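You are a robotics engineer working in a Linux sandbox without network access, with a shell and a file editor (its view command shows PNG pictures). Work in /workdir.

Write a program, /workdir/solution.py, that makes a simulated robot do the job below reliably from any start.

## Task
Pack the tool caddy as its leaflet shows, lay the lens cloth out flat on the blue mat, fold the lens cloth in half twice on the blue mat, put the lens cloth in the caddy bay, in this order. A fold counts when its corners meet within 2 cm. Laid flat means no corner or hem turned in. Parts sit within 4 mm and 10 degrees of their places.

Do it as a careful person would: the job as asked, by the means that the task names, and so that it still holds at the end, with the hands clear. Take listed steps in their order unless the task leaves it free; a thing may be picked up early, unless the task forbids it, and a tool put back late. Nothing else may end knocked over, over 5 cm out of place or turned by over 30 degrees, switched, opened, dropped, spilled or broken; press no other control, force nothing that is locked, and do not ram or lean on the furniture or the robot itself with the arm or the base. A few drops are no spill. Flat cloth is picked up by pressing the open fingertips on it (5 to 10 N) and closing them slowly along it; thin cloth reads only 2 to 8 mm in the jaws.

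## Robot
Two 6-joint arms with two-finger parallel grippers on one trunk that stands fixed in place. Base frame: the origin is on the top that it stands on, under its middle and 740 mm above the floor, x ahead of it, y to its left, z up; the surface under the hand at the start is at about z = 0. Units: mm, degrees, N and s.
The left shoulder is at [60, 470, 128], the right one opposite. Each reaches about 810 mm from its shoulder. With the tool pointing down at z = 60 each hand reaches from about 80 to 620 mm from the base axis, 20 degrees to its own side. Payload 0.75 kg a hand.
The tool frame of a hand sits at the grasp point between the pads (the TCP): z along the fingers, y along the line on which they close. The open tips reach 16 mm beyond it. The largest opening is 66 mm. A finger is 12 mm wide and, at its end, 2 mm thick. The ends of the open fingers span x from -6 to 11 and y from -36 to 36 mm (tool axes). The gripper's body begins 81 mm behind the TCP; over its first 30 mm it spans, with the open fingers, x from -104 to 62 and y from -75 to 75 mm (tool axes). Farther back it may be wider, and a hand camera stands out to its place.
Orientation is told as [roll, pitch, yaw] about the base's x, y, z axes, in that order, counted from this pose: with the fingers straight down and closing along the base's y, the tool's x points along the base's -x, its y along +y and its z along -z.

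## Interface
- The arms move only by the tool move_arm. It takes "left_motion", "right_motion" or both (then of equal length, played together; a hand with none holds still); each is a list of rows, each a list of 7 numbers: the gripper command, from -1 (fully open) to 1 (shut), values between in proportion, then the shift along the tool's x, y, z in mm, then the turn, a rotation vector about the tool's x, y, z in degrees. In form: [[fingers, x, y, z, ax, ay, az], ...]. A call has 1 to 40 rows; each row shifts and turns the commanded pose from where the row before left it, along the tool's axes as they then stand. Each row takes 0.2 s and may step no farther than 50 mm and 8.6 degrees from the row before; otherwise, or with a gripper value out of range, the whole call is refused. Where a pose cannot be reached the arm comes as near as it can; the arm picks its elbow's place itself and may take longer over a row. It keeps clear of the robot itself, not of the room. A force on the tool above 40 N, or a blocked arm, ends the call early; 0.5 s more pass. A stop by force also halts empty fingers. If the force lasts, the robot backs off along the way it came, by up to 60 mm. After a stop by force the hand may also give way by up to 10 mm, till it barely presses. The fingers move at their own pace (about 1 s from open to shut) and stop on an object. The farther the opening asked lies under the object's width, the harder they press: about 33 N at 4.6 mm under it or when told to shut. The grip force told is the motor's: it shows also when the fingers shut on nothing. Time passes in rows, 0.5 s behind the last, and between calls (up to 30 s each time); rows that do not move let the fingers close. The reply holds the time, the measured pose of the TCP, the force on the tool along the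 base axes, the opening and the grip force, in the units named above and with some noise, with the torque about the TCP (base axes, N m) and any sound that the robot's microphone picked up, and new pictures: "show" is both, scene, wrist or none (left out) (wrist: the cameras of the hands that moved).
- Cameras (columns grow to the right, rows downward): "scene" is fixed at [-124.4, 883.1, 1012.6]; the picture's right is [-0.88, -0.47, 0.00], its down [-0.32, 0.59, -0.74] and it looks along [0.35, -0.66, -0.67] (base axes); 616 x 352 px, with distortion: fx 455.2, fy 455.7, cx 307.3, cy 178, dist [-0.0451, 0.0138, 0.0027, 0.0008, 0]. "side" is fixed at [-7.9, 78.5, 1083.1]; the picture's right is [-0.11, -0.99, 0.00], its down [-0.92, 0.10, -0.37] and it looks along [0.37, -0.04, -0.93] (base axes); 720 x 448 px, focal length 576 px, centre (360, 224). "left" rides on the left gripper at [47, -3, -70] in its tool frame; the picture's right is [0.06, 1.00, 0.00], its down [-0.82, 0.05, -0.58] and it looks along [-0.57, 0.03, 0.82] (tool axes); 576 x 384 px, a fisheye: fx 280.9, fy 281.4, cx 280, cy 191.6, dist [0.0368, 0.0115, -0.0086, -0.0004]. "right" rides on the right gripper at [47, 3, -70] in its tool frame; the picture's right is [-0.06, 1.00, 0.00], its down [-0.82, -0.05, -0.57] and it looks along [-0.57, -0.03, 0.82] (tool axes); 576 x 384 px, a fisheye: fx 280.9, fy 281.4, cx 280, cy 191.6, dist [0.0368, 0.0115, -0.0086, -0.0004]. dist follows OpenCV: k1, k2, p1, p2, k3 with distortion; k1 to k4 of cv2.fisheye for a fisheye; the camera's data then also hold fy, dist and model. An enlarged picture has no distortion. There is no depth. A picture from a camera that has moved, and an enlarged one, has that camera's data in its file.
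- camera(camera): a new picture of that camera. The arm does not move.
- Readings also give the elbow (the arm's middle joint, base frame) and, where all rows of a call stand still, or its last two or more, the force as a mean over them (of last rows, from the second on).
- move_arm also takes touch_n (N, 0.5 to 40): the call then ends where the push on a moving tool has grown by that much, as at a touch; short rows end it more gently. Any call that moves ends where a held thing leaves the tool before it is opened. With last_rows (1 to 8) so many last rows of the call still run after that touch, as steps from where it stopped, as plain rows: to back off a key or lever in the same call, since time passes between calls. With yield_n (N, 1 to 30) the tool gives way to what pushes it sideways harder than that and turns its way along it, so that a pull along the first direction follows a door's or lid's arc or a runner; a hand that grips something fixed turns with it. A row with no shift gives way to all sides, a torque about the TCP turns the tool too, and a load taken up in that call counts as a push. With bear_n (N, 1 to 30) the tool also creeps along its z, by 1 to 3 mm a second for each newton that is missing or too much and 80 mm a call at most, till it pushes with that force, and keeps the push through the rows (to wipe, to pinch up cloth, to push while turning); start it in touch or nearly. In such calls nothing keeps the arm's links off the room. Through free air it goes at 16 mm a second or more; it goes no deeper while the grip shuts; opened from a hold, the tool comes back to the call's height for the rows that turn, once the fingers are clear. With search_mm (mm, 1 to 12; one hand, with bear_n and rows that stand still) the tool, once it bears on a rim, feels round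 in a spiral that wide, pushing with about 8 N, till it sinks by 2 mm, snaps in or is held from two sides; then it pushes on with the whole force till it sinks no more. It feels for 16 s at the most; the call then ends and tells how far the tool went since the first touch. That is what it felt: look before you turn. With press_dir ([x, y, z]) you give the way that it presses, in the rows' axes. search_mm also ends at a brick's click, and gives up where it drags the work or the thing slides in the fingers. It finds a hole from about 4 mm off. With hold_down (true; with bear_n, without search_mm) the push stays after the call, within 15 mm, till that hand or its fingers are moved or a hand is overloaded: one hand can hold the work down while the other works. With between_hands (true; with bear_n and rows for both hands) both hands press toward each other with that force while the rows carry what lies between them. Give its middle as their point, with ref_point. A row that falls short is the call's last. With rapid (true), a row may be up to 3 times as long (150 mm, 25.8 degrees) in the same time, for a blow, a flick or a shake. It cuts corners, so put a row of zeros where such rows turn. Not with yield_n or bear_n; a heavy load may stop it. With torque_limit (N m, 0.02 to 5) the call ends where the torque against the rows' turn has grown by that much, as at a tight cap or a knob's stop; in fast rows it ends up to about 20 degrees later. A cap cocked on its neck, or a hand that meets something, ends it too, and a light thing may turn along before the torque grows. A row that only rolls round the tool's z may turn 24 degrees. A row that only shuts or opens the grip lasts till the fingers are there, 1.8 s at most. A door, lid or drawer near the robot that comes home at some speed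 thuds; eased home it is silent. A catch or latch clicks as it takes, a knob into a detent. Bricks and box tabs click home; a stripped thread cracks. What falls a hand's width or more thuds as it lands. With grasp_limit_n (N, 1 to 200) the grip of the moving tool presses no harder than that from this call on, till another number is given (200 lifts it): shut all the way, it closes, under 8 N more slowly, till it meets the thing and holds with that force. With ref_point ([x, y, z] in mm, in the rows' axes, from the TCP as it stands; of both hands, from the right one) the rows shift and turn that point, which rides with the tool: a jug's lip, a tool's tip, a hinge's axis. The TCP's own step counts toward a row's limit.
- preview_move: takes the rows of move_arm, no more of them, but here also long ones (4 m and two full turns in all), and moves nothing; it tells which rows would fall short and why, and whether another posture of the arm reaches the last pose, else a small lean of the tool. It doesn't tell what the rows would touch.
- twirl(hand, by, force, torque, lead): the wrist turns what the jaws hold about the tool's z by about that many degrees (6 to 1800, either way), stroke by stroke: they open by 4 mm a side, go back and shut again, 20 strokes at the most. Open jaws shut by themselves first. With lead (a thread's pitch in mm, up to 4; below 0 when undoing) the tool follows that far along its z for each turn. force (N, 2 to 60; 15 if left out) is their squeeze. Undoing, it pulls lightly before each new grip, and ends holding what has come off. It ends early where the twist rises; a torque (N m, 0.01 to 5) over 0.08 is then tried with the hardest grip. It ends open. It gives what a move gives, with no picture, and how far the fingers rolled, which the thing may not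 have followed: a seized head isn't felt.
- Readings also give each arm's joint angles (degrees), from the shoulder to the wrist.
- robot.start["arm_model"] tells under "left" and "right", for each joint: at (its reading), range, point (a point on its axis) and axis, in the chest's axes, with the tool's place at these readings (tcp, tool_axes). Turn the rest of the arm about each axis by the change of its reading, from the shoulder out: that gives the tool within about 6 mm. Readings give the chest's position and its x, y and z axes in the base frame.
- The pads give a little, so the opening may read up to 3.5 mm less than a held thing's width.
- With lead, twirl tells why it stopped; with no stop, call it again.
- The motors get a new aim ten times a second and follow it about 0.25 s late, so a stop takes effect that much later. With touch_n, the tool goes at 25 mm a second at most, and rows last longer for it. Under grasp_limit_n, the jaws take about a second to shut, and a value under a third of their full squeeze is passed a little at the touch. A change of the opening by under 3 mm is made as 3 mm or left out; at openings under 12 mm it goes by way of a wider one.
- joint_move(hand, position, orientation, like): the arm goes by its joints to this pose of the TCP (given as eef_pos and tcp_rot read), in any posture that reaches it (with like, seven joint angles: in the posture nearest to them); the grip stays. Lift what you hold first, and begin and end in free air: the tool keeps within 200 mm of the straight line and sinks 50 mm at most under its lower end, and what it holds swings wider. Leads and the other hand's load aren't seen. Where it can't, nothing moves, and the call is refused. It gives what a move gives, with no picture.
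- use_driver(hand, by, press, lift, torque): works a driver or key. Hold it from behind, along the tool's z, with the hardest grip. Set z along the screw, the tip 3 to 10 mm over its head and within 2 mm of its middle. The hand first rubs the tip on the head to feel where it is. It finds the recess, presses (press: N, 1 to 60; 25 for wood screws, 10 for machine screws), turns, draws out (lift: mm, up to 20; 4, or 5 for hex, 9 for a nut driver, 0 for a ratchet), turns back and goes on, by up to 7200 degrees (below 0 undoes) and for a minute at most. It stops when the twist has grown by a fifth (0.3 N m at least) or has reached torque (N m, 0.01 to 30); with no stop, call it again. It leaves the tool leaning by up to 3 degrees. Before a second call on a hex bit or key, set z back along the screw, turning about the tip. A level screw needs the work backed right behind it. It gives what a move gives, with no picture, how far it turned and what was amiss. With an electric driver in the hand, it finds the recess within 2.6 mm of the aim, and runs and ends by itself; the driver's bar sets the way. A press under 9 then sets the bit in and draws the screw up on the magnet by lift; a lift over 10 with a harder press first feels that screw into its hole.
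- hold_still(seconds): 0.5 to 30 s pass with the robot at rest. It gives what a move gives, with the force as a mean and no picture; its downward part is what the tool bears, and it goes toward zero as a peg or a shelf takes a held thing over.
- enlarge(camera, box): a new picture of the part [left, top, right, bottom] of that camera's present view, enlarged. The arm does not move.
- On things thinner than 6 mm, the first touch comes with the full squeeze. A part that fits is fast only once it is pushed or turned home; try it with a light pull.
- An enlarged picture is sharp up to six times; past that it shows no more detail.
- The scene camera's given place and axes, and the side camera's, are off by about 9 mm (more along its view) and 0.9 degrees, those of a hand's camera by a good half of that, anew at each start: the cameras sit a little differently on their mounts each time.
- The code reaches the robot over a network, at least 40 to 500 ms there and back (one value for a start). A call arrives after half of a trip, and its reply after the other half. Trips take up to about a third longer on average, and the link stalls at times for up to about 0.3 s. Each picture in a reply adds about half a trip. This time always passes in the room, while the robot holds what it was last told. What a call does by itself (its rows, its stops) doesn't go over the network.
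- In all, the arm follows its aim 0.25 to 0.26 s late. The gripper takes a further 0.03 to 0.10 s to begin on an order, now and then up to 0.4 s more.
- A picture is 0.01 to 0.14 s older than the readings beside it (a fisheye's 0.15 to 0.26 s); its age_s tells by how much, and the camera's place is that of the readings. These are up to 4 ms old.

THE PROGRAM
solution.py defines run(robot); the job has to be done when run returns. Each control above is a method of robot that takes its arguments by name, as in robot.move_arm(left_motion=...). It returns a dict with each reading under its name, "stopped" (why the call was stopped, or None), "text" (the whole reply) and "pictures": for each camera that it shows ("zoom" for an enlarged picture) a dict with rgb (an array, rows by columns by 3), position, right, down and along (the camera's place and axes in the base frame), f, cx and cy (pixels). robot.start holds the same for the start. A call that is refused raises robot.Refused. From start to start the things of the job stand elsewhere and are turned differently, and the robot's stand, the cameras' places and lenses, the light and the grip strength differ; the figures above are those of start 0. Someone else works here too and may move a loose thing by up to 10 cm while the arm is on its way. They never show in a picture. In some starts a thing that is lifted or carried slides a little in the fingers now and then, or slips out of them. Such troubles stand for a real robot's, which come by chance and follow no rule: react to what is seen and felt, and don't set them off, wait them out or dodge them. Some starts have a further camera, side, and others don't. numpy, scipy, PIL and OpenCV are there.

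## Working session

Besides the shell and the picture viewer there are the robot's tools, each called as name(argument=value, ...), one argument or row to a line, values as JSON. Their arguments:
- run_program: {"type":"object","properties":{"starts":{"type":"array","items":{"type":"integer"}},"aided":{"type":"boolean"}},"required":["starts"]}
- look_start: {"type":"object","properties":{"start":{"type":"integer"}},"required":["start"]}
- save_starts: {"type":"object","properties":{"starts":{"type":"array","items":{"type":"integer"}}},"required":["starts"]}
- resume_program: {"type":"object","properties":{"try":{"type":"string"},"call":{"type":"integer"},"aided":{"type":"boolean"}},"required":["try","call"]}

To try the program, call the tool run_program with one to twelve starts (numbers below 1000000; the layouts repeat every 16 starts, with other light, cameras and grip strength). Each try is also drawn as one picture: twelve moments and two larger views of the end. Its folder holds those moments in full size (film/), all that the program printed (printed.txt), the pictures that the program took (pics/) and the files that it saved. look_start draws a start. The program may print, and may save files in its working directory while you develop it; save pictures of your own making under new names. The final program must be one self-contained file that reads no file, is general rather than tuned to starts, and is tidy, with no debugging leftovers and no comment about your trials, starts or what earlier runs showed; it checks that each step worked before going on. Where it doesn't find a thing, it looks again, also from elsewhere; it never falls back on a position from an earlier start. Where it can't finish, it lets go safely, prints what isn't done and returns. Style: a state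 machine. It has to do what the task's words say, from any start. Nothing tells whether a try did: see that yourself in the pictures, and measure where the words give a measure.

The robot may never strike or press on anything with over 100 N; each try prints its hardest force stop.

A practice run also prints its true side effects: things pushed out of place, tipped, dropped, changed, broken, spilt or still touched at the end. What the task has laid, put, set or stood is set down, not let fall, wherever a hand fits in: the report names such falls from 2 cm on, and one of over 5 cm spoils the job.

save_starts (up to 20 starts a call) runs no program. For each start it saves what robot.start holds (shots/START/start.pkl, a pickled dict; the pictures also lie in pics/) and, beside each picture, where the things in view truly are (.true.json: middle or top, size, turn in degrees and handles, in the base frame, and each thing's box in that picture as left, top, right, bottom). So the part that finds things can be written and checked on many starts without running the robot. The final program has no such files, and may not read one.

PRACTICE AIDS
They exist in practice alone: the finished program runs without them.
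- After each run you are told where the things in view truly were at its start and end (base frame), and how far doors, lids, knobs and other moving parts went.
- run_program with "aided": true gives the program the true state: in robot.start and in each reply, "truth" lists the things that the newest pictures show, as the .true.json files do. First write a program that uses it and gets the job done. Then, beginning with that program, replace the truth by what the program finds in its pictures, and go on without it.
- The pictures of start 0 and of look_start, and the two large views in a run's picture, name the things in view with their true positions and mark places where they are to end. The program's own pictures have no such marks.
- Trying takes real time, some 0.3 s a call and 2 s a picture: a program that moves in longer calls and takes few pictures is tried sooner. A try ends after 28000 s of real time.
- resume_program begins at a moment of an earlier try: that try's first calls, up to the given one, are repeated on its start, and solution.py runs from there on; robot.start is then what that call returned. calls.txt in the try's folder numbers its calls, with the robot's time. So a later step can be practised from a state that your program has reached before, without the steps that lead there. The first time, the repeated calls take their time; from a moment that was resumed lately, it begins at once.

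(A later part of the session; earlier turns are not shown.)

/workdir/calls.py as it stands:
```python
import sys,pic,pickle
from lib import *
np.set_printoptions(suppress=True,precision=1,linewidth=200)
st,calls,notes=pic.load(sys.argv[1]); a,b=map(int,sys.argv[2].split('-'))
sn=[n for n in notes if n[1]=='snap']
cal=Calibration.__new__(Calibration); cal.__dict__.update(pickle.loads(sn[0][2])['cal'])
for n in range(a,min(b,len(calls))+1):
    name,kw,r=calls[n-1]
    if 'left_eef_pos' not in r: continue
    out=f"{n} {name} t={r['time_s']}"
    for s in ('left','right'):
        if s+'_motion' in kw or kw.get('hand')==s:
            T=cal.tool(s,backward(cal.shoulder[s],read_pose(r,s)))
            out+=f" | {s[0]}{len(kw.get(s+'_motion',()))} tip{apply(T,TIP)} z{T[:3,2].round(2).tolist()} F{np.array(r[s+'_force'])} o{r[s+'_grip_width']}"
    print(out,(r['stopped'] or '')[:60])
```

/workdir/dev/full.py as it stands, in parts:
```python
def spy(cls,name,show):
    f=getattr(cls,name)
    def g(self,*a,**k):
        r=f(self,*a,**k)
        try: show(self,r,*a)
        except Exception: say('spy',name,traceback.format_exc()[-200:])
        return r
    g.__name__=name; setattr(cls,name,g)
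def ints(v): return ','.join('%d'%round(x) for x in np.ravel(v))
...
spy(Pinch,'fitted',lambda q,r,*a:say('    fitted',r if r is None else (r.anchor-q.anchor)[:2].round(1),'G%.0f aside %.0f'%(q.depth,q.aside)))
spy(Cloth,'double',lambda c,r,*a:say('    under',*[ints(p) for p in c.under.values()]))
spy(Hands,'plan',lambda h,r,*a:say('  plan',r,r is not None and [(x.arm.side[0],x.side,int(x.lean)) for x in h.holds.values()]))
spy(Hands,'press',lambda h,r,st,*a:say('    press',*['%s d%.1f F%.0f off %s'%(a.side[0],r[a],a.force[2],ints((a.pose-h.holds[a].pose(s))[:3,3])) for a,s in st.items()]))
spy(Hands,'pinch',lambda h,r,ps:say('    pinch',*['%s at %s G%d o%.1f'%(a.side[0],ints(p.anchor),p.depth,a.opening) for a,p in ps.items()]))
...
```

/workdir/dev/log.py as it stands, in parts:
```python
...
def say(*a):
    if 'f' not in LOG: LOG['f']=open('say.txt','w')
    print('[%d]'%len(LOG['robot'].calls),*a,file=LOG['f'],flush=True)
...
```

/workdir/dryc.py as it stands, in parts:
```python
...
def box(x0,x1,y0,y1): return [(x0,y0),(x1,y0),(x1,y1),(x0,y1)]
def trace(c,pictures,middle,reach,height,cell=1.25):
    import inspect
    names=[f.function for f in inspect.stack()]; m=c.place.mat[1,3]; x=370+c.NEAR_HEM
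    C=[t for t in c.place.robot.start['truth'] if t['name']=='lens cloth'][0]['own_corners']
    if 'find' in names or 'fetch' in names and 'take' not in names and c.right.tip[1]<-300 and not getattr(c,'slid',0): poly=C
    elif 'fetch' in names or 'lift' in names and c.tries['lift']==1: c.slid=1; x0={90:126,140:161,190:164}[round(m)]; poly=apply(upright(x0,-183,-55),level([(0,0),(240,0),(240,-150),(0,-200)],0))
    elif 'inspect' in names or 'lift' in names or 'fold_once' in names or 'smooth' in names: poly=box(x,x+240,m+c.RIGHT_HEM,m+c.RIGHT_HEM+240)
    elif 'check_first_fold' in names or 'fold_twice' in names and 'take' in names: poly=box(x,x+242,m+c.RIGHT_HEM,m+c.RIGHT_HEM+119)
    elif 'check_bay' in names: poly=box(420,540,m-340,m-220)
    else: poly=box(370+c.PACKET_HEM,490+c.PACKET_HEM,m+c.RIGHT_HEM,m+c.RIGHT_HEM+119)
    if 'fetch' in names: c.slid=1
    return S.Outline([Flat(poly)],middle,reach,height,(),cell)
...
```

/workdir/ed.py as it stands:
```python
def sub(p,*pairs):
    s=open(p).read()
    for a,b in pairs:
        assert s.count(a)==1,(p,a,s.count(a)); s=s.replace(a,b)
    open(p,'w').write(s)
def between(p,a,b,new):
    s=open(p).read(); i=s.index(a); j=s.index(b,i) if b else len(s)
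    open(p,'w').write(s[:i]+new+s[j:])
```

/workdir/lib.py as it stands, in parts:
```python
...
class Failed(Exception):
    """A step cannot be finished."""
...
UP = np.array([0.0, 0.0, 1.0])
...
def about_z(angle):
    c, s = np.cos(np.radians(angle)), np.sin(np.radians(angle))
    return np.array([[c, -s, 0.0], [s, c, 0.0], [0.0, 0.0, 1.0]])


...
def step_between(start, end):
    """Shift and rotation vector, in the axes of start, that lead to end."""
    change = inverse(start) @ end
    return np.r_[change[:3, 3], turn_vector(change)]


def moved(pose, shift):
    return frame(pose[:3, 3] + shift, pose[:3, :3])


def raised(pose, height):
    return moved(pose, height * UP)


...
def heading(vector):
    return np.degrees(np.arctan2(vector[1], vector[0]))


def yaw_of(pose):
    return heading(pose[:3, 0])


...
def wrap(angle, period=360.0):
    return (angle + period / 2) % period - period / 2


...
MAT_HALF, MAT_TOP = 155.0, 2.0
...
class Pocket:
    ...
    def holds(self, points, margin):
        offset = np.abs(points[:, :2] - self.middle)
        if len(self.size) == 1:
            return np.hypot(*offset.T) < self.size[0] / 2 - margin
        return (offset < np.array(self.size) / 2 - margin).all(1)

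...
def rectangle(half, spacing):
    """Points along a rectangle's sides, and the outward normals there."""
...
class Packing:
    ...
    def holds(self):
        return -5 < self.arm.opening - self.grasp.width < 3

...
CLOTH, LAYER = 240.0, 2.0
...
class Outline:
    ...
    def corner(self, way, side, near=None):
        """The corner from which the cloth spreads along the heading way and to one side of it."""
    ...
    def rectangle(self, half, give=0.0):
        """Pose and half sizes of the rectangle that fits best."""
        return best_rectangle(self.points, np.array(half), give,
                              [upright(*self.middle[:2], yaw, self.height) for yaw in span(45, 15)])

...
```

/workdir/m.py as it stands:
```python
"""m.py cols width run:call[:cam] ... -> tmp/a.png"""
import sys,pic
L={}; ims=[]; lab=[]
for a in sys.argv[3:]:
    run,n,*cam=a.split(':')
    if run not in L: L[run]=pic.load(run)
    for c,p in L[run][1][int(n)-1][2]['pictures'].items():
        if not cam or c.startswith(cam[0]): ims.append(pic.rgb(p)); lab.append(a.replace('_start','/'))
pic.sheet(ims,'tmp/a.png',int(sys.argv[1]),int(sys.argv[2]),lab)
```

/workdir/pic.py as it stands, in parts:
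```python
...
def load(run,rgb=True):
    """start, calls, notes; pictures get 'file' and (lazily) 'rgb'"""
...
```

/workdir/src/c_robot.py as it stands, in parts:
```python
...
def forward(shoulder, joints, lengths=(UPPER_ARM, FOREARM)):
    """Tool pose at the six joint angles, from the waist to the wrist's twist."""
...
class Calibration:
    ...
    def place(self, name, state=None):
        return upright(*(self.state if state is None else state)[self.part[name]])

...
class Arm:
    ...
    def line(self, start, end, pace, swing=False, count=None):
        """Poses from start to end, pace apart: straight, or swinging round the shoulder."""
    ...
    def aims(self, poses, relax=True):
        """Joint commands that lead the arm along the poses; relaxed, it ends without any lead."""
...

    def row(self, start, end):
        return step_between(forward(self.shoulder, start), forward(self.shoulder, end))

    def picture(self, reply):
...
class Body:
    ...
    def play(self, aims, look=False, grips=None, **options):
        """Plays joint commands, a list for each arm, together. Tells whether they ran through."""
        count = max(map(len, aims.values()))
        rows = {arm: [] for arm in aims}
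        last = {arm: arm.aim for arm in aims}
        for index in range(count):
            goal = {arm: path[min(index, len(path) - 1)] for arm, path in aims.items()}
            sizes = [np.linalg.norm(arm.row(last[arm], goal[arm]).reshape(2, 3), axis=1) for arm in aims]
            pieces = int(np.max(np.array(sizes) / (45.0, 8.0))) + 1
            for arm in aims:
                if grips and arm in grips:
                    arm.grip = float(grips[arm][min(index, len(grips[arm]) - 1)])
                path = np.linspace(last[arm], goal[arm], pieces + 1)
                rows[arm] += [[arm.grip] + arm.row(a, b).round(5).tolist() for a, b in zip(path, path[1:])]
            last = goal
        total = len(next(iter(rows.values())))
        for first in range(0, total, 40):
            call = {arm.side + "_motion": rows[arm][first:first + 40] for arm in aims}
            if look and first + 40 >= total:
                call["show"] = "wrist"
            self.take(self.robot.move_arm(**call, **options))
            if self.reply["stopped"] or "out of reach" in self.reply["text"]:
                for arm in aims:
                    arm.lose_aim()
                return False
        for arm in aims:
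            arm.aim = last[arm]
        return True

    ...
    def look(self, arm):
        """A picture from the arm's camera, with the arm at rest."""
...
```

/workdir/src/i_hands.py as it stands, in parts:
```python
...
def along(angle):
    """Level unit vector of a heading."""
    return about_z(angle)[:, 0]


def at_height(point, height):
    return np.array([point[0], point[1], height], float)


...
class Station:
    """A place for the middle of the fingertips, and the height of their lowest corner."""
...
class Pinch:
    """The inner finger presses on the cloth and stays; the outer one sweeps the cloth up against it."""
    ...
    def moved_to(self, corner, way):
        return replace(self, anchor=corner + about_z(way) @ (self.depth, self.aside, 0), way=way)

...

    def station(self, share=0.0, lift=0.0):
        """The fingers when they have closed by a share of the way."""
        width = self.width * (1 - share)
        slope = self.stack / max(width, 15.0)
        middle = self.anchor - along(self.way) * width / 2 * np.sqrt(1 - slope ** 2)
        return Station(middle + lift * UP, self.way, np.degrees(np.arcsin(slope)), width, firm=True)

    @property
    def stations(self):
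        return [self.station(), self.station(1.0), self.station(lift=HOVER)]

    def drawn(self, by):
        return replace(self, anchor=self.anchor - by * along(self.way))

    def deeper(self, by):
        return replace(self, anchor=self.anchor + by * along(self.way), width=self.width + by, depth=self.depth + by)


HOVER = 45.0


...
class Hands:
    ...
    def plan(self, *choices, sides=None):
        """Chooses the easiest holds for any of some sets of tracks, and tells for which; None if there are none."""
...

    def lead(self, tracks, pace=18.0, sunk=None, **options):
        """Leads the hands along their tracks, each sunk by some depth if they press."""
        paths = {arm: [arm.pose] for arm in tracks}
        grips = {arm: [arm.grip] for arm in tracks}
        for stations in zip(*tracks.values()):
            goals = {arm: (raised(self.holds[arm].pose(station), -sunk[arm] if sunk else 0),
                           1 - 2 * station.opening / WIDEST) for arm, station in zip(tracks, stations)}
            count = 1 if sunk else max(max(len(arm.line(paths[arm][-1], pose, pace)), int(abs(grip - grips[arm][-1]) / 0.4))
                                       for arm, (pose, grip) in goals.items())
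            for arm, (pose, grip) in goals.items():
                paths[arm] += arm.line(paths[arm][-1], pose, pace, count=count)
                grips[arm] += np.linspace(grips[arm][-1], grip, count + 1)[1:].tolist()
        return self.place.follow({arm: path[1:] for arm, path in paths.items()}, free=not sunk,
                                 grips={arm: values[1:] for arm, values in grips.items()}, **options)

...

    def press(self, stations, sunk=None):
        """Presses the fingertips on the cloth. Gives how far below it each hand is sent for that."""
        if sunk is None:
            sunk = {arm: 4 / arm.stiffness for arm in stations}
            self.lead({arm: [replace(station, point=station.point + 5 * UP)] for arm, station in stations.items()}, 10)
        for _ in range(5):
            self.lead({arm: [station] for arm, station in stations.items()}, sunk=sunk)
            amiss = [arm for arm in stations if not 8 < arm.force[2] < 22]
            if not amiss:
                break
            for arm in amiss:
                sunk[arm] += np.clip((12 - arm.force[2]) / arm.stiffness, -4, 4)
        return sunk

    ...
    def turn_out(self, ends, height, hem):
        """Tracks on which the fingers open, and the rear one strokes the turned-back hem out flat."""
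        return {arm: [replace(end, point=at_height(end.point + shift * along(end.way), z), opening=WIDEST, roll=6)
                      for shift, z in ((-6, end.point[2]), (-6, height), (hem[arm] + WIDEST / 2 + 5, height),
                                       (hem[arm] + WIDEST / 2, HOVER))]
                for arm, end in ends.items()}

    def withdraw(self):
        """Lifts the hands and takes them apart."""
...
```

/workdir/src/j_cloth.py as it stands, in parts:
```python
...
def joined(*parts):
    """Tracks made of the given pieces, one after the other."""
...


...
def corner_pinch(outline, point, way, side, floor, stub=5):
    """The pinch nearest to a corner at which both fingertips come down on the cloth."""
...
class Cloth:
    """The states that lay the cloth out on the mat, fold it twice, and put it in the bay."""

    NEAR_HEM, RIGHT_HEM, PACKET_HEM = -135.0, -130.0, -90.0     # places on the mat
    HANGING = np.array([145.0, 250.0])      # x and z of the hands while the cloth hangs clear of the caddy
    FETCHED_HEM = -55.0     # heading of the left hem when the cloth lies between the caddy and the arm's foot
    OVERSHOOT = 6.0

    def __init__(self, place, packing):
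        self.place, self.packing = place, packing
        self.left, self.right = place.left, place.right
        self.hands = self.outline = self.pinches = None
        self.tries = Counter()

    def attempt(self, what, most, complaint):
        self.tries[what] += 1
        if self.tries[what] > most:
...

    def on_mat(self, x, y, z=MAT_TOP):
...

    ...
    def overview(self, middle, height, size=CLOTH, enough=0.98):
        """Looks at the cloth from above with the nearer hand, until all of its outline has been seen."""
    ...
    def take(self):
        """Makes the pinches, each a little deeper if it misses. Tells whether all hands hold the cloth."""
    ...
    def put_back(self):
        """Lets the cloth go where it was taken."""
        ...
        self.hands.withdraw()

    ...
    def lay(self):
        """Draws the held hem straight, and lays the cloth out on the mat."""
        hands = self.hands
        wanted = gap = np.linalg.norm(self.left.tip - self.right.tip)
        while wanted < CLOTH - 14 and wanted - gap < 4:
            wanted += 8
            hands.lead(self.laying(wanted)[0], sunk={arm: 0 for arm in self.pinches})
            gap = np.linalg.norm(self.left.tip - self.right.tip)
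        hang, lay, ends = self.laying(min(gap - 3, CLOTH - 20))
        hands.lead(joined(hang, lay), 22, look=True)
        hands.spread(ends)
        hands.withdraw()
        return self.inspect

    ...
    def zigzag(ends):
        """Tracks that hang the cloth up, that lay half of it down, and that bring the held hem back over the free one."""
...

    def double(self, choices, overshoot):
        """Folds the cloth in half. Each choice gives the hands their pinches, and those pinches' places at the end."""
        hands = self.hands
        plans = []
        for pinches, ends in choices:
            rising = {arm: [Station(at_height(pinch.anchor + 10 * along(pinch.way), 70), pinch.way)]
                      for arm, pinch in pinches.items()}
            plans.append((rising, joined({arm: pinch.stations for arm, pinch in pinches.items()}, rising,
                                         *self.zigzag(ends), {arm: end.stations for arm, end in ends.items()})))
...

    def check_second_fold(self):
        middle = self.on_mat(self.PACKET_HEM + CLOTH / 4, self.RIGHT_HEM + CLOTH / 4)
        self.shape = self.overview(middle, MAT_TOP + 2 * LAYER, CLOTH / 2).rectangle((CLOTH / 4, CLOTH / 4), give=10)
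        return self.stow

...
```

```bash
cd /workdir && python3 calls.py 028_start1 7-27 | cut -c1-200;  python3 calls.py 028_start1 35-55 | cut -c1-200; python3 m.py 4 1900 028_start1:11:left 028_start1:21:left 028_start1:27 028_start1:32 028_start1:35 028_start1:45
```

```text
7 move_arm t=734.4 | l8 tip[234.  -21.1   6.1] z[-0.0, 0.01, -1.0] F[-1.3  4.9 -2.5] o32.1 | r8 tip[454.1 -24.6   5.8] z[0.34, -0.02, -0.94] F[ 0.  -0.3  1. ] o32.1 
8 move_arm t=735.9 | l4 tip[235.4 -24.9   3.3] z[0.0, -0.01, -1.0] F[-0.4 -2.4 10.1] o32.1 | r4 tip[455.5 -23.1   5.5] z[0.35, -0.01, -0.94] F[-5.1 -2.9 11.4] o32.4 
9 move_arm t=737.6 | l4 tip[235.5 -25.2   3.2] z[0.01, -0.01, -1.0] F[-0.7 -3.1 17.4] o32.4 | r4 tip[455.4 -23.1   5.5] z[0.35, -0.01, -0.94] F[-7.  -8.3 11.3] o32.7 
10 move_arm t=740.3 | l10 tip[236.7 -12.3   3.6] z[0.01, -0.04, -1.0] F[ 2.7 -9.2  6.5] o0.0 | r10 tip[460.3 -10.    5.7] z[0.35, -0.01, -0.94] F[ -7.1 -13.1   8.1] o1.8 
11 move_arm t=742.2 | l6 tip[236.9  -7.5  18.5] z[0.0, -0.0, -1.0] F[-0.1 -0.1  0.3] o0.0 | r6 tip[453.8  -5.5  21. ] z[0.34, -0.01, -0.94] F[-2.8 -4.8 -0.9] o1.8 stopped in row 4 (left hand): the hel
12 joint_move t=743.4 | l0 tip[236.9  -7.6  18.5] z[0.0, -0.0, -1.0] F[-0.4  3.  -1.3] o0.0 
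13 move_arm t=745.1 | l5 tip[234.4 -22.7  46. ] z[0.0, 0.0, -1.0] F[-1.   1.2 -0.9] o32.1 
14 move_arm t=747.5 | l7 tip[234.7 -15.3   7.7] z[-0.0, 0.0, -1.0] F[-2.5  5.1 -0.6] o35.1 
15 move_arm t=749.1 | l4 tip[235.6 -16.7   3.5] z[0.0, -0.0, -1.0] F[-0.3 -2.1 14.2] o35.1 
16 move_arm t=751.9 | l10 tip[235.5  -2.3   3.2] z[0.01, -0.02, -1.0] F[ 2.8 -9.1  2.9] o6.0 
17 move_arm t=753.6 | l5 tip[235.1   0.8  18.5] z[0.0, -0.0, -1.0] F[ 2.1 -2.4 -0.8] o1.8 
18 joint_move t=754.7 | r0 tip[454.2  -5.2  21.4] z[0.34, -0.01, -0.94] F[2.9 5.  0.6] o1.8 
19 move_arm t=758.5 | l14 tip[253.1 -44.  221.5] z[0.05, -0.23, -0.97] F[ 1.1 -3.2  2. ] o1.8 | r14 tip[467.2 -43.2 224.5] z[0.43, 0.15, -0.89] F[3.1 4.2 3.1] o1.8 
20 move_arm t=764.0 | l22 tip[254.5  46.5  43.1] z[0.0, 0.0, -1.0] F[-1.2  1.9 -0.9] o1.8 | r22 tip[465.7  50.3  45.3] z[0.42, 0.17, -0.89] F[ 3.7  4.6 -0.2] o1.8 
21 move_arm t=766.9 | l9 tip[264.4 -16.2  21.1] z[0.0, 0.0, -1.0] F[-0.6  0.9 -0.7] o1.8 | r9 tip[476.1 -20.1  24.3] z[0.34, -0.0, -0.94] F[-4.  -5.6 -0.8] o1.8 
22 move_arm t=768.9 | l5 tip[265.7 -10.9  13.6] z[0.01, -0.01, -1.0] F[ 0.7 -1.7  1.6] o1.8 | r5 tip[474.6 -12.   12. ] z[0.34, -0.0, -0.94] F[-5.5 -6.7 -2.3] o1.8 
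23 move_arm t=770.5 | l4 tip[265.6  -9.1   4.4] z[0.0, -0.01, -1.0] F[-0.6  3.   7.6] o1.8 | r4 tip[474.8 -11.4   6. ] z[0.35, 0.0, -0.94] F[ 0.2  1.7 10.4] o1.8 
24 move_arm t=772.0 | l4 tip[266.2 -11.5   4.6] z[0.01, -0.02, -1.0] F[-3.3  9.6  7. ] o1.8 | r4 tip[474.7 -11.4   6.1] z[0.34, 0.0, -0.94] F[-0.3  1.6  7.2] o1.8 
25 move_arm t=773.6 | l4 tip[266.7 -12.4   4.4] z[0.01, -0.02, -1.0] F[ 1.6  0.8 18.5] o1.8 | r4 tip[475.7 -10.9   5.9] z[0.36, 0.01, -0.93] F[ 1.1  3.7 15.7] o1.8 
26 move_arm t=777.0 | l13 tip[266.7 -32.6   3.9] z[0.01, -0.0, -1.0] F[-2.9 12.2  9. ] o43.8 | r13 tip[475.2 -28.6   6.4] z[0.35, 0.01, -0.94] F[6.  9.4 2.5] o38.7 
27 move_arm t=779.4 | l8 tip[265.  -32.7  48.4] z[0.0, -0.0, -1.0] F[ 3.3 -6.8 -0.1] o42.9 | r8 tip[475.6 -31.5  54.1] z[0.35, 0.01, -0.94] F[1.5 2.1 0.2] o39.0 
35 move_arm t=817.4 | l6 tip[241.6  44.   50.1] z[0.06, -0.47, -0.88] F[-1.2  0.4 -1.7] o42.0 | r6 tip[267.3 -47.5  48.9] z[0.07, 0.07, -0.99] F[-0.4 -3.6 -1.7] o42.0 
36 move_arm t=820.2 | l8 tip[243.6  49.6  11.7] z[0.06, -0.47, -0.88] F[-0.2  0.7 -0.4] o42.0 | r8 tip[259.7 -49.    6.4] z[0.07, 0.06, -1.0] F[-1.2 -3.5 -0.5] o42.0 
37 move_arm t=821.8 | l4 tip[244.4  48.1   7.1] z[0.07, -0.48, -0.88] F[-0.8  4.4 11.5] o42.0 | r4 tip[260.  -45.2   5.5] z[0.07, 0.08, -0.99] F[-0.2 -2.6  7.6] o41.7 
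38 move_arm t=823.4 | l4 tip[244.4  48.3   6.9] z[0.07, -0.47, -0.88] F[-3.3  6.9  5.5] o42.0 | r4 tip[260.  -45.2   5.5] z[0.08, 0.08, -0.99] F[-0.7 -0.8 19.3] o42.0 
39 move_arm t=824.9 | l4 tip[244.7  48.    7. ] z[0.07, -0.48, -0.88] F[-3.2 11.9 21.5] o42.6 | r4 tip[260.4 -45.3   5.4] z[0.07, 0.08, -0.99] F[ -6.3 -11.4  11.6] o42.6 
40 move_arm t=826.2 | l11 tip[242.9  47.4   6.9] z[0.07, -0.48, -0.88] F[ 1.  -1.4  0.9] o37.8 | r11 tip[255.3 -44.5   4.7] z[0.07, 0.08, -0.99] F[-3.2 -1.7  1.2] o30.9 stopped in row 3 (left hand): t
41 move_arm t=827.8 | l4 tip[266.6  43.6   8.3] z[0.18, -0.49, -0.85] F[ 0.1 -2.6  4.8] o1.5 | r4 tip[278.9 -40.5   4.8] z[0.21, 0.1, -0.97] F[-2.7 -2.3  8.4] o1.2 
42 move_arm t=829.4 | l4 tip[266.9  42.9   7.5] z[0.19, -0.5, -0.85] F[-2.2 -0.4  9.1] o1.5 | r4 tip[278.9 -40.4   4.7] z[0.21, 0.1, -0.97] F[-6.1 -1.6 13.3] o1.2 
43 joint_move t=830.4 | l0 tip[266.8  42.7   7.6] z[0.19, -0.5, -0.85] F[-0.1 -0.7  3.8] o1.5 
44 joint_move t=831.4 | r0 tip[278.8 -40.5   4.9] z[0.21, 0.1, -0.97] F[-0.1 -0.5  2.8] o1.2 
45 move_arm t=833.2 | l5 tip[266.7  47.9  20.4] z[0.18, -0.47, -0.86] F[ 1.3 -2.5  0.4] o1.5 | r5 tip[280.3 -47.9  21.1] z[0.2, 0.07, -0.98] F[-1.2 -0.5 -0.1] o1.2 
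46 move_arm t=837.0 | l14 tip[275.   58.5 232.4] z[0.0, -0.47, -0.88] F[ 2.5 -2.6  1.4] o1.5 | r14 tip[277.1 -26.9 232.4] z[0.0, 0.07, -1.0] F[1.  2.8 1.7] o1.2 
47 move_arm t=842.7 | l23 tip[357.5  60.7  44.1] z[0.0, -0.47, -0.88] F[ 1.7 -1.2 -0.9] o1.5 | r23 tip[358.8 -27.1  41.7] z[0.0, 0.07, -1.0] F[-2.2 -3.3 -2.2] o1.2 
48 move_arm t=845.7 | l11 tip[312.1  45.8  31.6] z[-0.19, -0.43, -0.88] F[0.  0.3 0.1] o1.5 | r11 tip[286.  -13.7  27.8] z[0.21, 0.41, -0.89] F[-0.8 -1.7 -0.3] o0.0 stopped in row 7 (right hand): the 
49 joint_move t=846.9 | l0 tip[312.1  45.8  31.6] z[-0.19, -0.43, -0.88] F[-0.3  0.3 -0.2] o1.5 
50 joint_move t=847.9 | r0 tip[286.4 -14.   27.8] z[0.21, 0.41, -0.89] F[ 0.5  0.2 -0.3] o0.0 
51 move_arm t=850.1 | l7 tip[304.8  50.9  13.6] z[-0.19, -0.43, -0.88] F[-0.7 -0.1  0.1] o1.5 | r7 tip[278.4 -11.4  11. ] z[0.03, 0.06, -1.0] F[-2.7 -3.  -0.3] o0.0 
52 move_arm t=851.7 | l4 tip[304.7  50.1   8.9] z[-0.19, -0.44, -0.88] F[ 0.6 -0.5  6.8] o1.5 | r4 tip[278.8 -10.3   4.6] z[0.03, 0.07, -1.0] F[-1.1 -2.3  8.3] o0.0 
53 move_arm t=853.2 | l4 tip[305.8  48.9   8.5] z[-0.18, -0.44, -0.88] F[-3.4  5.3  9. ] o1.5 | r4 tip[279.  -10.    4.6] z[0.03, 0.07, -1.0] F[-1.8 -6.5  7.9] o0.0 
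54 move_arm t=854.8 | l4 tip[305.8  48.6   8.5] z[-0.18, -0.44, -0.88] F[-2.6  3.7  7.8] o1.5 | r4 tip[279.2  -9.3   4.5] z[0.04, 0.08, -1.0] F[ 1.6  0.  14.7] o0.0 
```

View /workdir/tmp/a.png

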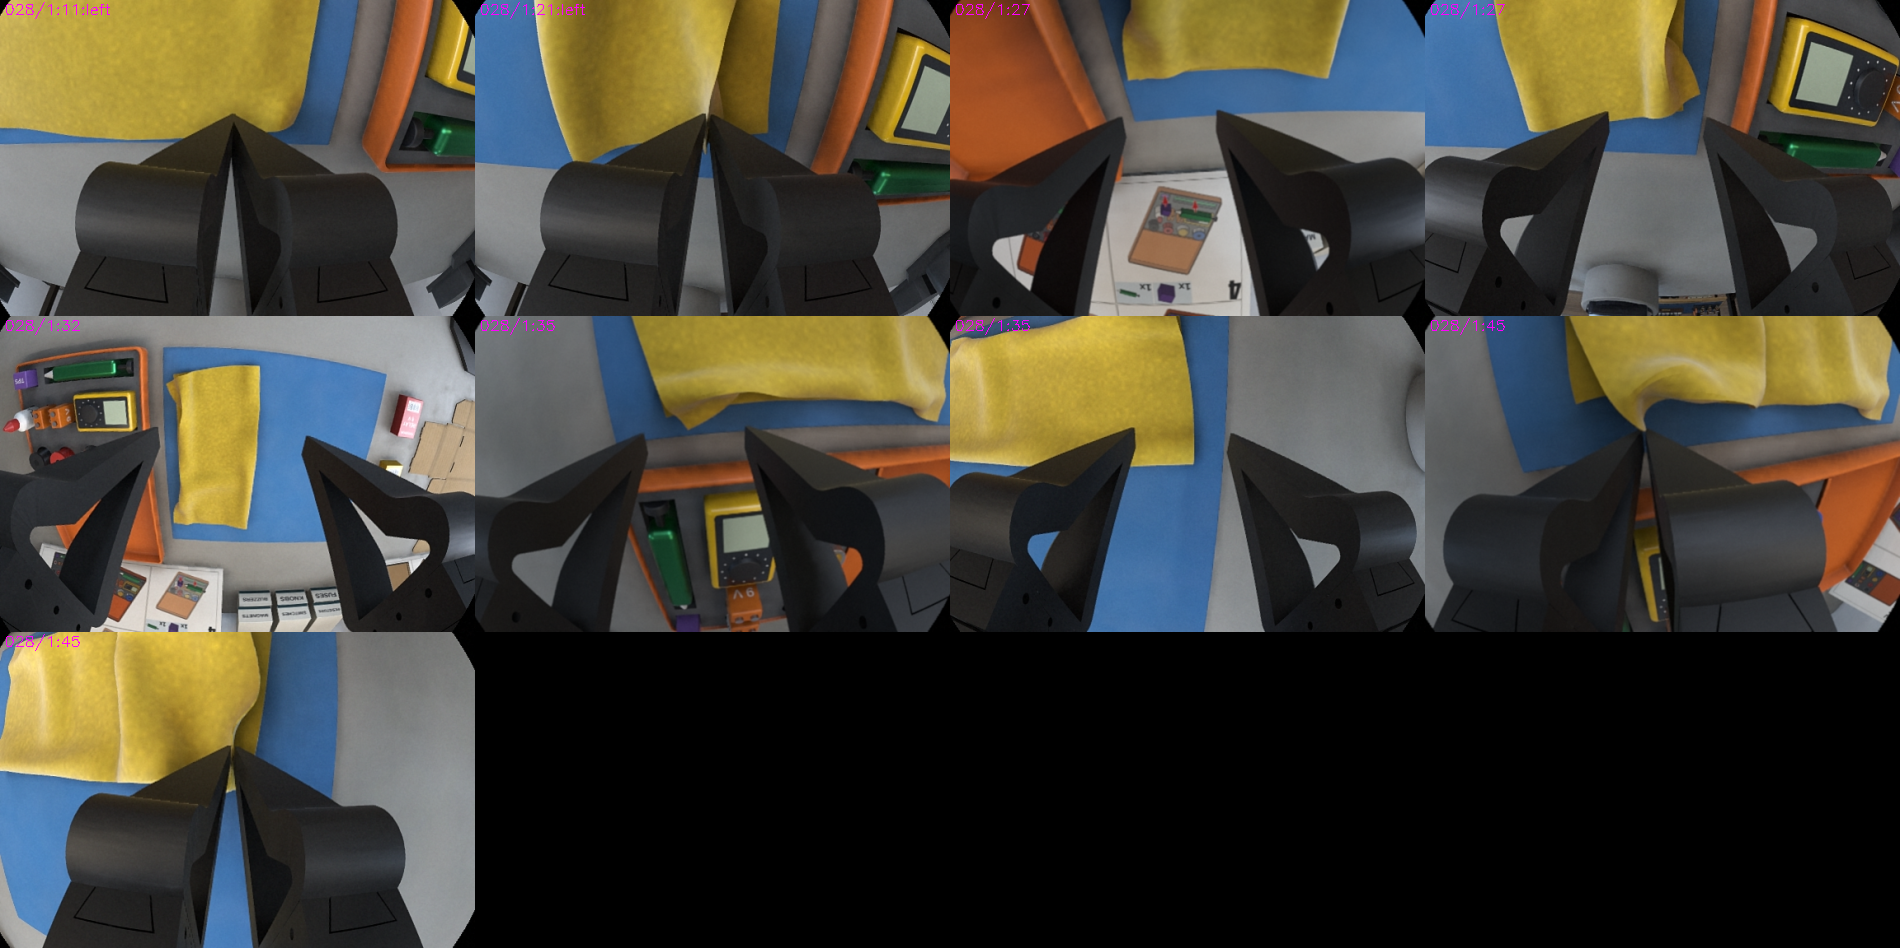

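```bash
cd /workdir && grep -n "bear_n" dev/*.py src/*.py | cut -c1-230; sed -n '/^class Friction/,/^class Arm/p' src/c_robot.py; python3 - <<'E'
import pic
L=pic.load('027_start1')
print(L[1][7][1].keys(), L[1][7][2]['text'][:900])
E
python3 calls.py 027_start1 7-9
```

```text
dev/cl1.py:14:    r=robot.move_arm(right_motion=[[R.grip,0,0,0,0,0,0]]*8,bear_n=6); w.take(r); print(R.pose[:3,3],R.force,r['text'].split('\n')[-3:])
dev/cl1.py:15:    r=robot.move_arm(right_motion=[[g,0,0,0,0,0,0] for g in np.linspace(R.grip,1,12)]+[[1,0,0,0,0,0,0]]*2,bear_n=6,show='wrist'); w.take(r); R.grip=1.0
src/i_hands.py:197:        self.place.follow({arm: [arm.pose] * 6 + path}, free=False, look=True, bear_n=4, press_dir=(-arm.pose[2, :3]).tolist())
class Friction:
    """How far each joint's command must lead it to move it, either way. Learnt on the go."""

    BASE = np.array([[-0.11, -0.68, -0.2, -0.1, -0.22, -0.1], [0.11, 0.26, 0.08, 0.1, 0.24, 0.1]])
    PER_LOAD = np.array([[0, -0.25, -0.18, 0, 0, 0], [0, -0.07, 0.0, 0, 0, 0]])

    def __init__(self):
        self.learnt = np.zeros((2, 6))

    def lead(self, joints, ways):
        """Leads for joints that turn down (-1), rest (0) or turn up (1)."""
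        down, up = self.BASE + self.PER_LOAD * loads(joints) + self.learnt
        return (up + down) / 2 + ways * np.maximum(up - down, 0) / 2

    def learn(self, wanted, reached, ways):
        for row, way in enumerate((-1, 1)):
            self.learnt[row] += 0.2 * (ways == way) * np.clip(wanted - reached, -0.4, 0.4)
        self.learnt = np.clip(self.learnt, -1.2, 1.2)


class Arm:
dict_keys(['left_motion', 'show', 'bear_n', 'press_dir']) time_s: 685.6
left_eef_pos: [459.1, -43.1, 21.1]
left_tcp_rot: [0.2, -21.2, -52.2]
left_force: [-6.8, 11.0, 6.3]
left_mean force: [-7.88, 11.9, 9.01]
left_torque: [-0.06, -0.04, -0.03]
left_grip_width: 0.0
left_grip_force: 19.9
left_joint angles: [52.2, 55.4, 0.0, 42.6, -0.2, 60.9, 0.1]
left_elbow: [232.2, 248.0, 248.9]
right_eef_pos: [258.8, -265.8, 190.0]
right_tcp_rot: [0.8, 1.2, 3.1]
right_force: [0.0, 0.4, 1.0]
right_mean force: [0.19, -0.39, -0.04]
right_torque: [-0.02, 0.0, 0.0]
right_grip_width: 45.0
right_grip_force: 0.2
right_joint angles: [44.8, -13.2, 0.0, 111.6, 1.4, 82.0, 41.5]
right_elbow: [53.0, -476.8, 434.2]
left joints allow a turn about the tool's z of: [170.0, -170.0]
chest position: [0.0, -0.0, 128.0]
chest axes: [[1.0, 0.0, 0.0001], [0.0, 1.0, 0.0], [-0.0001, 0.0, 1.0]]
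7 move_arm t=682.5 | l8 tip[447.5 -23.3   5.5] z[0.21, -0.26, -0.94] F[-4.5  4.4 -0.8] o0.0 
8 move_arm t=685.6 | l12 tip[461.4 -43.9   5. ] z[0.23, -0.28, -0.93] F[-6.8 11.   6.3] o0.0 
9 move_arm t=688.3 | l9 tip[457.7 -46.   49.4] z[0.23, -0.28, -0.93] F[-0.5 -0.1 -3.2] o0.0 
```

```bash
cd /workdir
python3 - <<'E'
from ed import *
between('src/i_hands.py','    def press(self, stations, sunk=None):','    @property\n    def holding','''    def press(self, stations):
        """Presses the fingertips on the cloth. Gives the shift with which each hand's command keeps that up."""
        self.lead({arm: [replace(station, point=station.point + 6 * UP)] for arm, station in stations.items()}, 10)
        tracks = {arm: [station] for arm, station in stations.items()}
        self.lead(tracks, shifts={arm: -(1 + 3 / arm.stiffness) * UP for arm in stations})
        shifts = {arm: (arm.pose - self.holds[arm].pose(station))[:3, 3] - max(4.0, PRESS / arm.stiffness) * UP
                  for arm, station in stations.items()}
        self.lead(tracks, shifts=shifts)
        return shifts

    def pinch(self, pinches):
        """Gathers the cloth between the fingers and lifts it a little."""
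        shifts = self.press({arm: pinch.station() for arm, pinch in pinches.items()})
        if any(pinch.stack for pinch in pinches.values()):
            shares = np.linspace(0, 1, int(max(pinch.width for pinch in pinches.values()) / 4.5) + 1)
            self.lead({arm: [pinch.station(share) for share in shares] for arm, pinch in pinches.items()}, shifts=shifts)
        else:
            self.place.grip(list(pinches), 0, rows=7)
        self.lead({arm: [pinch.lifted] for arm, pinch in pinches.items()}, 8, look=True)

    def spread(self, pinches):
        """Sets the gathered hem down, draws it out flat with the outer fingers, and pulls it straight."""
        shifts = self.press({arm: pinch.station(1.0) for arm, pinch in pinches.items()})
        taut = {arm: replace(pinch, anchor=pinch.anchor - np.sign(pinch.aside) * 6 * along(pinch.way + 90))
                for arm, pinch in pinches.items()}
        self.lead({arm: [pinch.station(share) for share in np.linspace(1, 0, 8)] + [taut[arm].station()]
                   for arm, pinch in pinches.items()}, shifts=shifts)
        self.lead({arm: [pinch.station(lift=HOVER)] for arm, pinch in pinches.items()}, 10, look=True)

''')
sub('src/i_hands.py',
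('''    def lead(self, tracks, pace=18.0, sunk=None, **options):
        """Leads the hands along their tracks, each sunk by some depth if they press."""''','''    def lead(self, tracks, pace=18.0, shifts=None, **options):
        """Leads the hands along their tracks; where they press on something, shifted, and one row to a station."""'''),
("raised(self.holds[arm].pose(station), -sunk[arm] if sunk else 0)","moved(self.holds[arm].pose(station), shifts[arm] if shifts else 0)"),
("""            count = 1 if sunk else max(max(len(arm.line(paths[arm][-1], pose, pace)), int(abs(grip - grips[arm][-1]) / 0.4))
                                       for arm, (pose, grip) in goals.items())""","""            count = 1 if shifts else max(max(len(arm.line(paths[arm][-1], pose, pace)), int(abs(grip - grips[arm][-1]) / 0.4))
                                         for arm, (pose, grip) in goals.items())"""),
("free=not sunk,","free=not shifts,"),
("HOVER = 45.0\n","HOVER, PRESS = 45.0, 9.0\n"),
("""    @property
    def stations(self):""","""    @property
    def lifted(self):
        \"\"\"The shut fingers just off the table.\"\"\"
        return self.drawn(0 if self.stack else self.width / 2).station(1.0, 16)

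    @property
    def stations(self):"""))
sub('src/c_robot.py',("""            sizes = [np.linalg.norm(arm.row(last[arm], goal[arm]).reshape(2, 3), axis=1) for arm in aims]
            pieces = int(np.max(np.array(sizes) / (45.0, 8.0))) + 1
            for arm in aims:
                if grips and arm in grips:
                    arm.grip = float(grips[arm][min(index, len(grips[arm]) - 1)])
                path = np.linspace(last[arm], goal[arm], pieces + 1)
                rows[arm] += [[arm.grip] + arm.row(a, b).round(5).tolist() for a, b in zip(path, path[1:])]
""","""            for count in itertools.count(1):
                pieces = {arm: arm.rows(last[arm], goal[arm], count) for arm in aims}
                if all((np.linalg.norm(piece.reshape(-1, 2, 3), axis=2) < (45.0, 8.0)).all() for piece in pieces.values()):
                    break
            for arm in aims:
                if grips and arm in grips:
                    arm.grip = float(grips[arm][min(index, len(grips[arm]) - 1)])
                rows[arm] += [[arm.grip] + row for row in pieces[arm].round(5).tolist()]
"""),
("""        count = max(map(len, aims.values()))
        rows = {arm: [] for arm in aims}
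        last = {arm: arm.aim for arm in aims}
        for index in range(count):""","""        rows = {arm: [] for arm in aims}
        last = {arm: arm.aim for arm in aims}
        for index in range(max(map(len, aims.values()))):"""),
("""    def row(self, start, end):
        return step_between(forward(self.shoulder, start), forward(self.shoulder, end))
""","""    def rows(self, start, end, count):
        poses = [forward(self.shoulder, joints) for joints in np.linspace(start, end, count + 1)]
        return np.array([step_between(a, b) for a, b in zip(poses, poses[1:])])
"""))
sub('src/j_cloth.py',("sunk={arm: 0 for arm in self.pinches}","shifts={arm: np.zeros(3) for arm in self.pinches}"),
("NEAR_HEM, RIGHT_HEM, PACKET_HEM = -135.0, -130.0, -90.0 ","NEAR_HEM, RIGHT_HEM = -135.0, -130.0 "),
("self.on_mat(self.PACKET_HEM + CLOTH / 4, self.RIGHT_HEM + CLOTH / 4)","self.on_mat(self.NEAR_HEM + CLOTH / 4, self.RIGHT_HEM + CLOTH / 4)"))
between('src/j_cloth.py','    def double(self, choices, overshoot):','    def check_second_fold','''    def hem_at(self, pinches, middle, way):
        """The pinches' places when the hem between them lies straight about a middle."""
        gap = np.linalg.norm(np.subtract(*(pinch.anchor for pinch in pinches.values())))
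        width = gap + sum(abs(pinch.aside) for pinch in pinches.values())
        return {arm: pinch.moved_to(middle - np.sign(pinch.aside) * width / 2 * along(way + 90), way)
                for arm, pinch in pinches.items()}

    def fold_once(self):
        """Takes the right hem by its corners, lays half of the cloth down, and brings that hem back over the free one."""
        self.attempt("fold once", 4, "the cloth could not be folded")
        hands, outline = self.hands, self.outline
        way = yaw_of(outline.rectangle((CLOTH / 2, CLOTH / 2))[0]) + 90
        hem = self.on_mat(self.NEAR_HEM + CLOTH / 2 - 5, self.RIGHT_HEM, MAT_TOP + LAYER)
        corners = [corner_pinch(outline, outline.corner(way, side).point, way, side, MAT_TOP, 8) for side in (-1, 1)]
        choices, plans = [dict(zip(arms, corners)) for arms in itertools.permutations((self.left, self.right))], []
        for pinches in choices:
            ends = self.hem_at(pinches, hem, self.ahead + 90)
            plans.append(joined({arm: pinch.stations for arm, pinch in pinches.items()}, *self.zigzag(ends),
                                {arm: end.stations for arm, end in ends.items()}))
        number = hands.plan(*plans)
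        if number is None:
            raise Failed("the cloth's hem is out of reach")
        self.pinches = choices[number]
        if not self.take():
            self.put_back()
            return self.inspect
        ends = self.hem_at(self.pinches, hem, self.ahead + 90)
        hang, out, _ = self.zigzag(ends)
        hands.lead(joined({arm: [Station(at_height(pinch.anchor, 70), way)] for arm, pinch in self.pinches.items()}, hang), 22)
        hands.lead(out, look=True)
        self.under = []
        for arm, end in ends.items():
            near = end.anchor - about_z(end.way) @ (end.depth, end.aside, 0)
            seen = self.trace([self.place.look(arm)], near, 100, outline.height).corner(end.way, np.sign(end.aside), near)
            self.under.append(near if seen is None else at_height(seen.point, near[2]))
        way += wrap(heading(np.subtract(*self.under)) + 90 - way, 180)
        ends = self.hem_at(self.pinches, np.mean(self.under, 0), way)
        hands.lead(self.zigzag(ends)[2], 14, look=True)
        hands.spread(ends)
        hands.withdraw()
        return self.check_first_fold

    def check_first_fold(self):
        outline = self.overview(self.on_mat(self.NEAR_HEM + CLOTH / 2, self.RIGHT_HEM + CLOTH / 4), MAT_TOP + LAYER)
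        self.shape = outline.rectangle((CLOTH / 2, CLOTH / 4), give=10)
        return self.fold_twice

    def fold_twice(self):
        """Takes both layers at the far end and folds them over to the near end."""
        self.attempt("fold twice", 4, "the cloth could not be folded a second time")
        hands, outline = self.hands, self.outline
        way = yaw_of(self.shape[0]) + 180
        self.pinches, near = {}, {}
        for arm, side, aside in ((self.left, 1, 12.0), (self.right, -1, -16.0)):
            far = at_height(outline.corner(way, side).point, MAT_TOP)
            self.pinches[arm] = Pinch.near(far, way, self.G + 10, self.G, aside, 3.0)
            near[arm] = at_height(outline.corner(way + 180, -side).point, MAT_TOP)

        def arcs():
            tracks = {}
            for arm, pinch in self.pinches.items():
                end = near[arm] + about_z(way) @ (self.OVERSHOOT + 3 - pinch.depth, pinch.aside, 0)
                length = np.linalg.norm(end - pinch.anchor)
                tracks[arm] = [Station(at_height(pinch.anchor + share * (end - pinch.anchor), rise * length + z), way, 10)
                               for share, rise, z in ((0.12, 0.16, 10), (0.35, 0.36, 8), (0.5, 0.42, 8), (0.65, 0.34, 8),
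                                                      (0.88, 0.12, 17), (1.0, 0.0, 17))]
            return tracks, hands.turn_out(last(tracks), MAT_TOP + self.H, self.hems)

        if hands.plan(joined(self.pinching, *arcs())) is None:
            raise Failed("the folded cloth's far end is out of reach")
        if not self.take():
            self.put_back()
            return self.check_first_fold
        fold, stroke = arcs()
        hands.lead(fold, 16, look=True)
        hands.lead(stroke, 11, look=True)
        hands.withdraw()
        return self.check_second_fold

''')
sub('src/j_cloth.py',("    OVERSHOOT = 6.0\n","    OVERSHOOT, G, H = 4.0, 28.0, 12.5\n"))
sub('dev/full.py',("spy(Cloth,'double',lambda c,r,*a:say('    under',*[ints(p) for p in c.under.values()]))","spy(Cloth,'fold_once',lambda c,r,*a:say('    under',*[ints(p) for p in getattr(c,'under',())]))"),
("*['%s d%.1f F%.0f off %s'%(a.side[0],r[a],a.force[2],ints((a.pose-h.holds[a].pose(s))[:3,3])) for a,s in st.items()]","*['%s F%s off %s tilt %s'%(a.side[0],ints(a.force),(a.pose-h.holds[a].pose(s))[:3,3].round(1),step_between(h.holds[a].pose(s),a.pose)[3:5].round(1)) for a,s in st.items()]"))
sub('dryc.py',("poly=box(370+c.PACKET_HEM,490+c.PACKET_HEM,","poly=box(x,x+120,"),("'fold_twice' in names and 'take' in names","'fold_twice' in names"))
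E
grep -n "\.row(" src/*.py fake.py; python3 build.py dev/log.py dev/full.py && FROM=inspect timeout 550 python3 dryc.py 1 7 0; for s in 1 7 0; do grep -E "plan|FAILED|Error|why|line" tmp/dry$s.txt | cut -c1-200; done
```

```text
===== 1
{} 154
===== 7
{} 151
===== 0
FAILED the folded cloth's far end is out of reach
{} 60
[1]   plan 0 [('l', 1, 0), ('r', -1, 20)]
[21]   plan 0 [('l', -1, -16), ('r', 1, -16)]
[34]   plan 0 [('r', -1, 12)]
[1]   plan 1 [('r', 1, 0), ('l', -1, 12)]
[20]   plan 0 [('l', -1, 0), ('r', -1, 32)]
[33]   plan 0 [('r', -1, 24)]
[1]   plan 1 [('r', -1, 20), ('l', -1, 0)]
[20]   plan None False
[20]   why left 1 -24..40 -24..40 -20..40 -40..40 -40..40 -40..40 -40..40 -40..40 -40..40 -40..40 -40..40 -40..40 -40..40
[20]   why left -1 -36..28 -36..24 -40..24 -40..40 -40..40 -40..40 -40..40 -40..40 -40..40 -40..40 -40..40 -36..40 -40..40
[20]   why pts 467,167,2 448,167,2 467,167,47 425,167,41 381,167,77 352,167,89 323,167,73 279,167,40 256,167,17 262,167,17 262,167,14 190,167,14 195,167,45
[20]   why right 1 room room reach -40..0 -40..4 -40..8 -40..12 -40..20 -28..24 -32..20 -28..20 -36..-4 -40..-4
[20]   why right -1 reach reach reach 0..40 -4..40 -4..40 -12..40 -16..40 -20..36 -20..40 -20..40 -24..40 -24..40
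[20]   why pts 467,76,2 448,76,2 467,76,47 425,76,41 381,76,77 352,76,89 323,76,73 279,76,40 256,76,17 262,76,17 262,76,14 190,76,14 195,76,45
[20] FAILED the folded cloth's far end is out of reach
```

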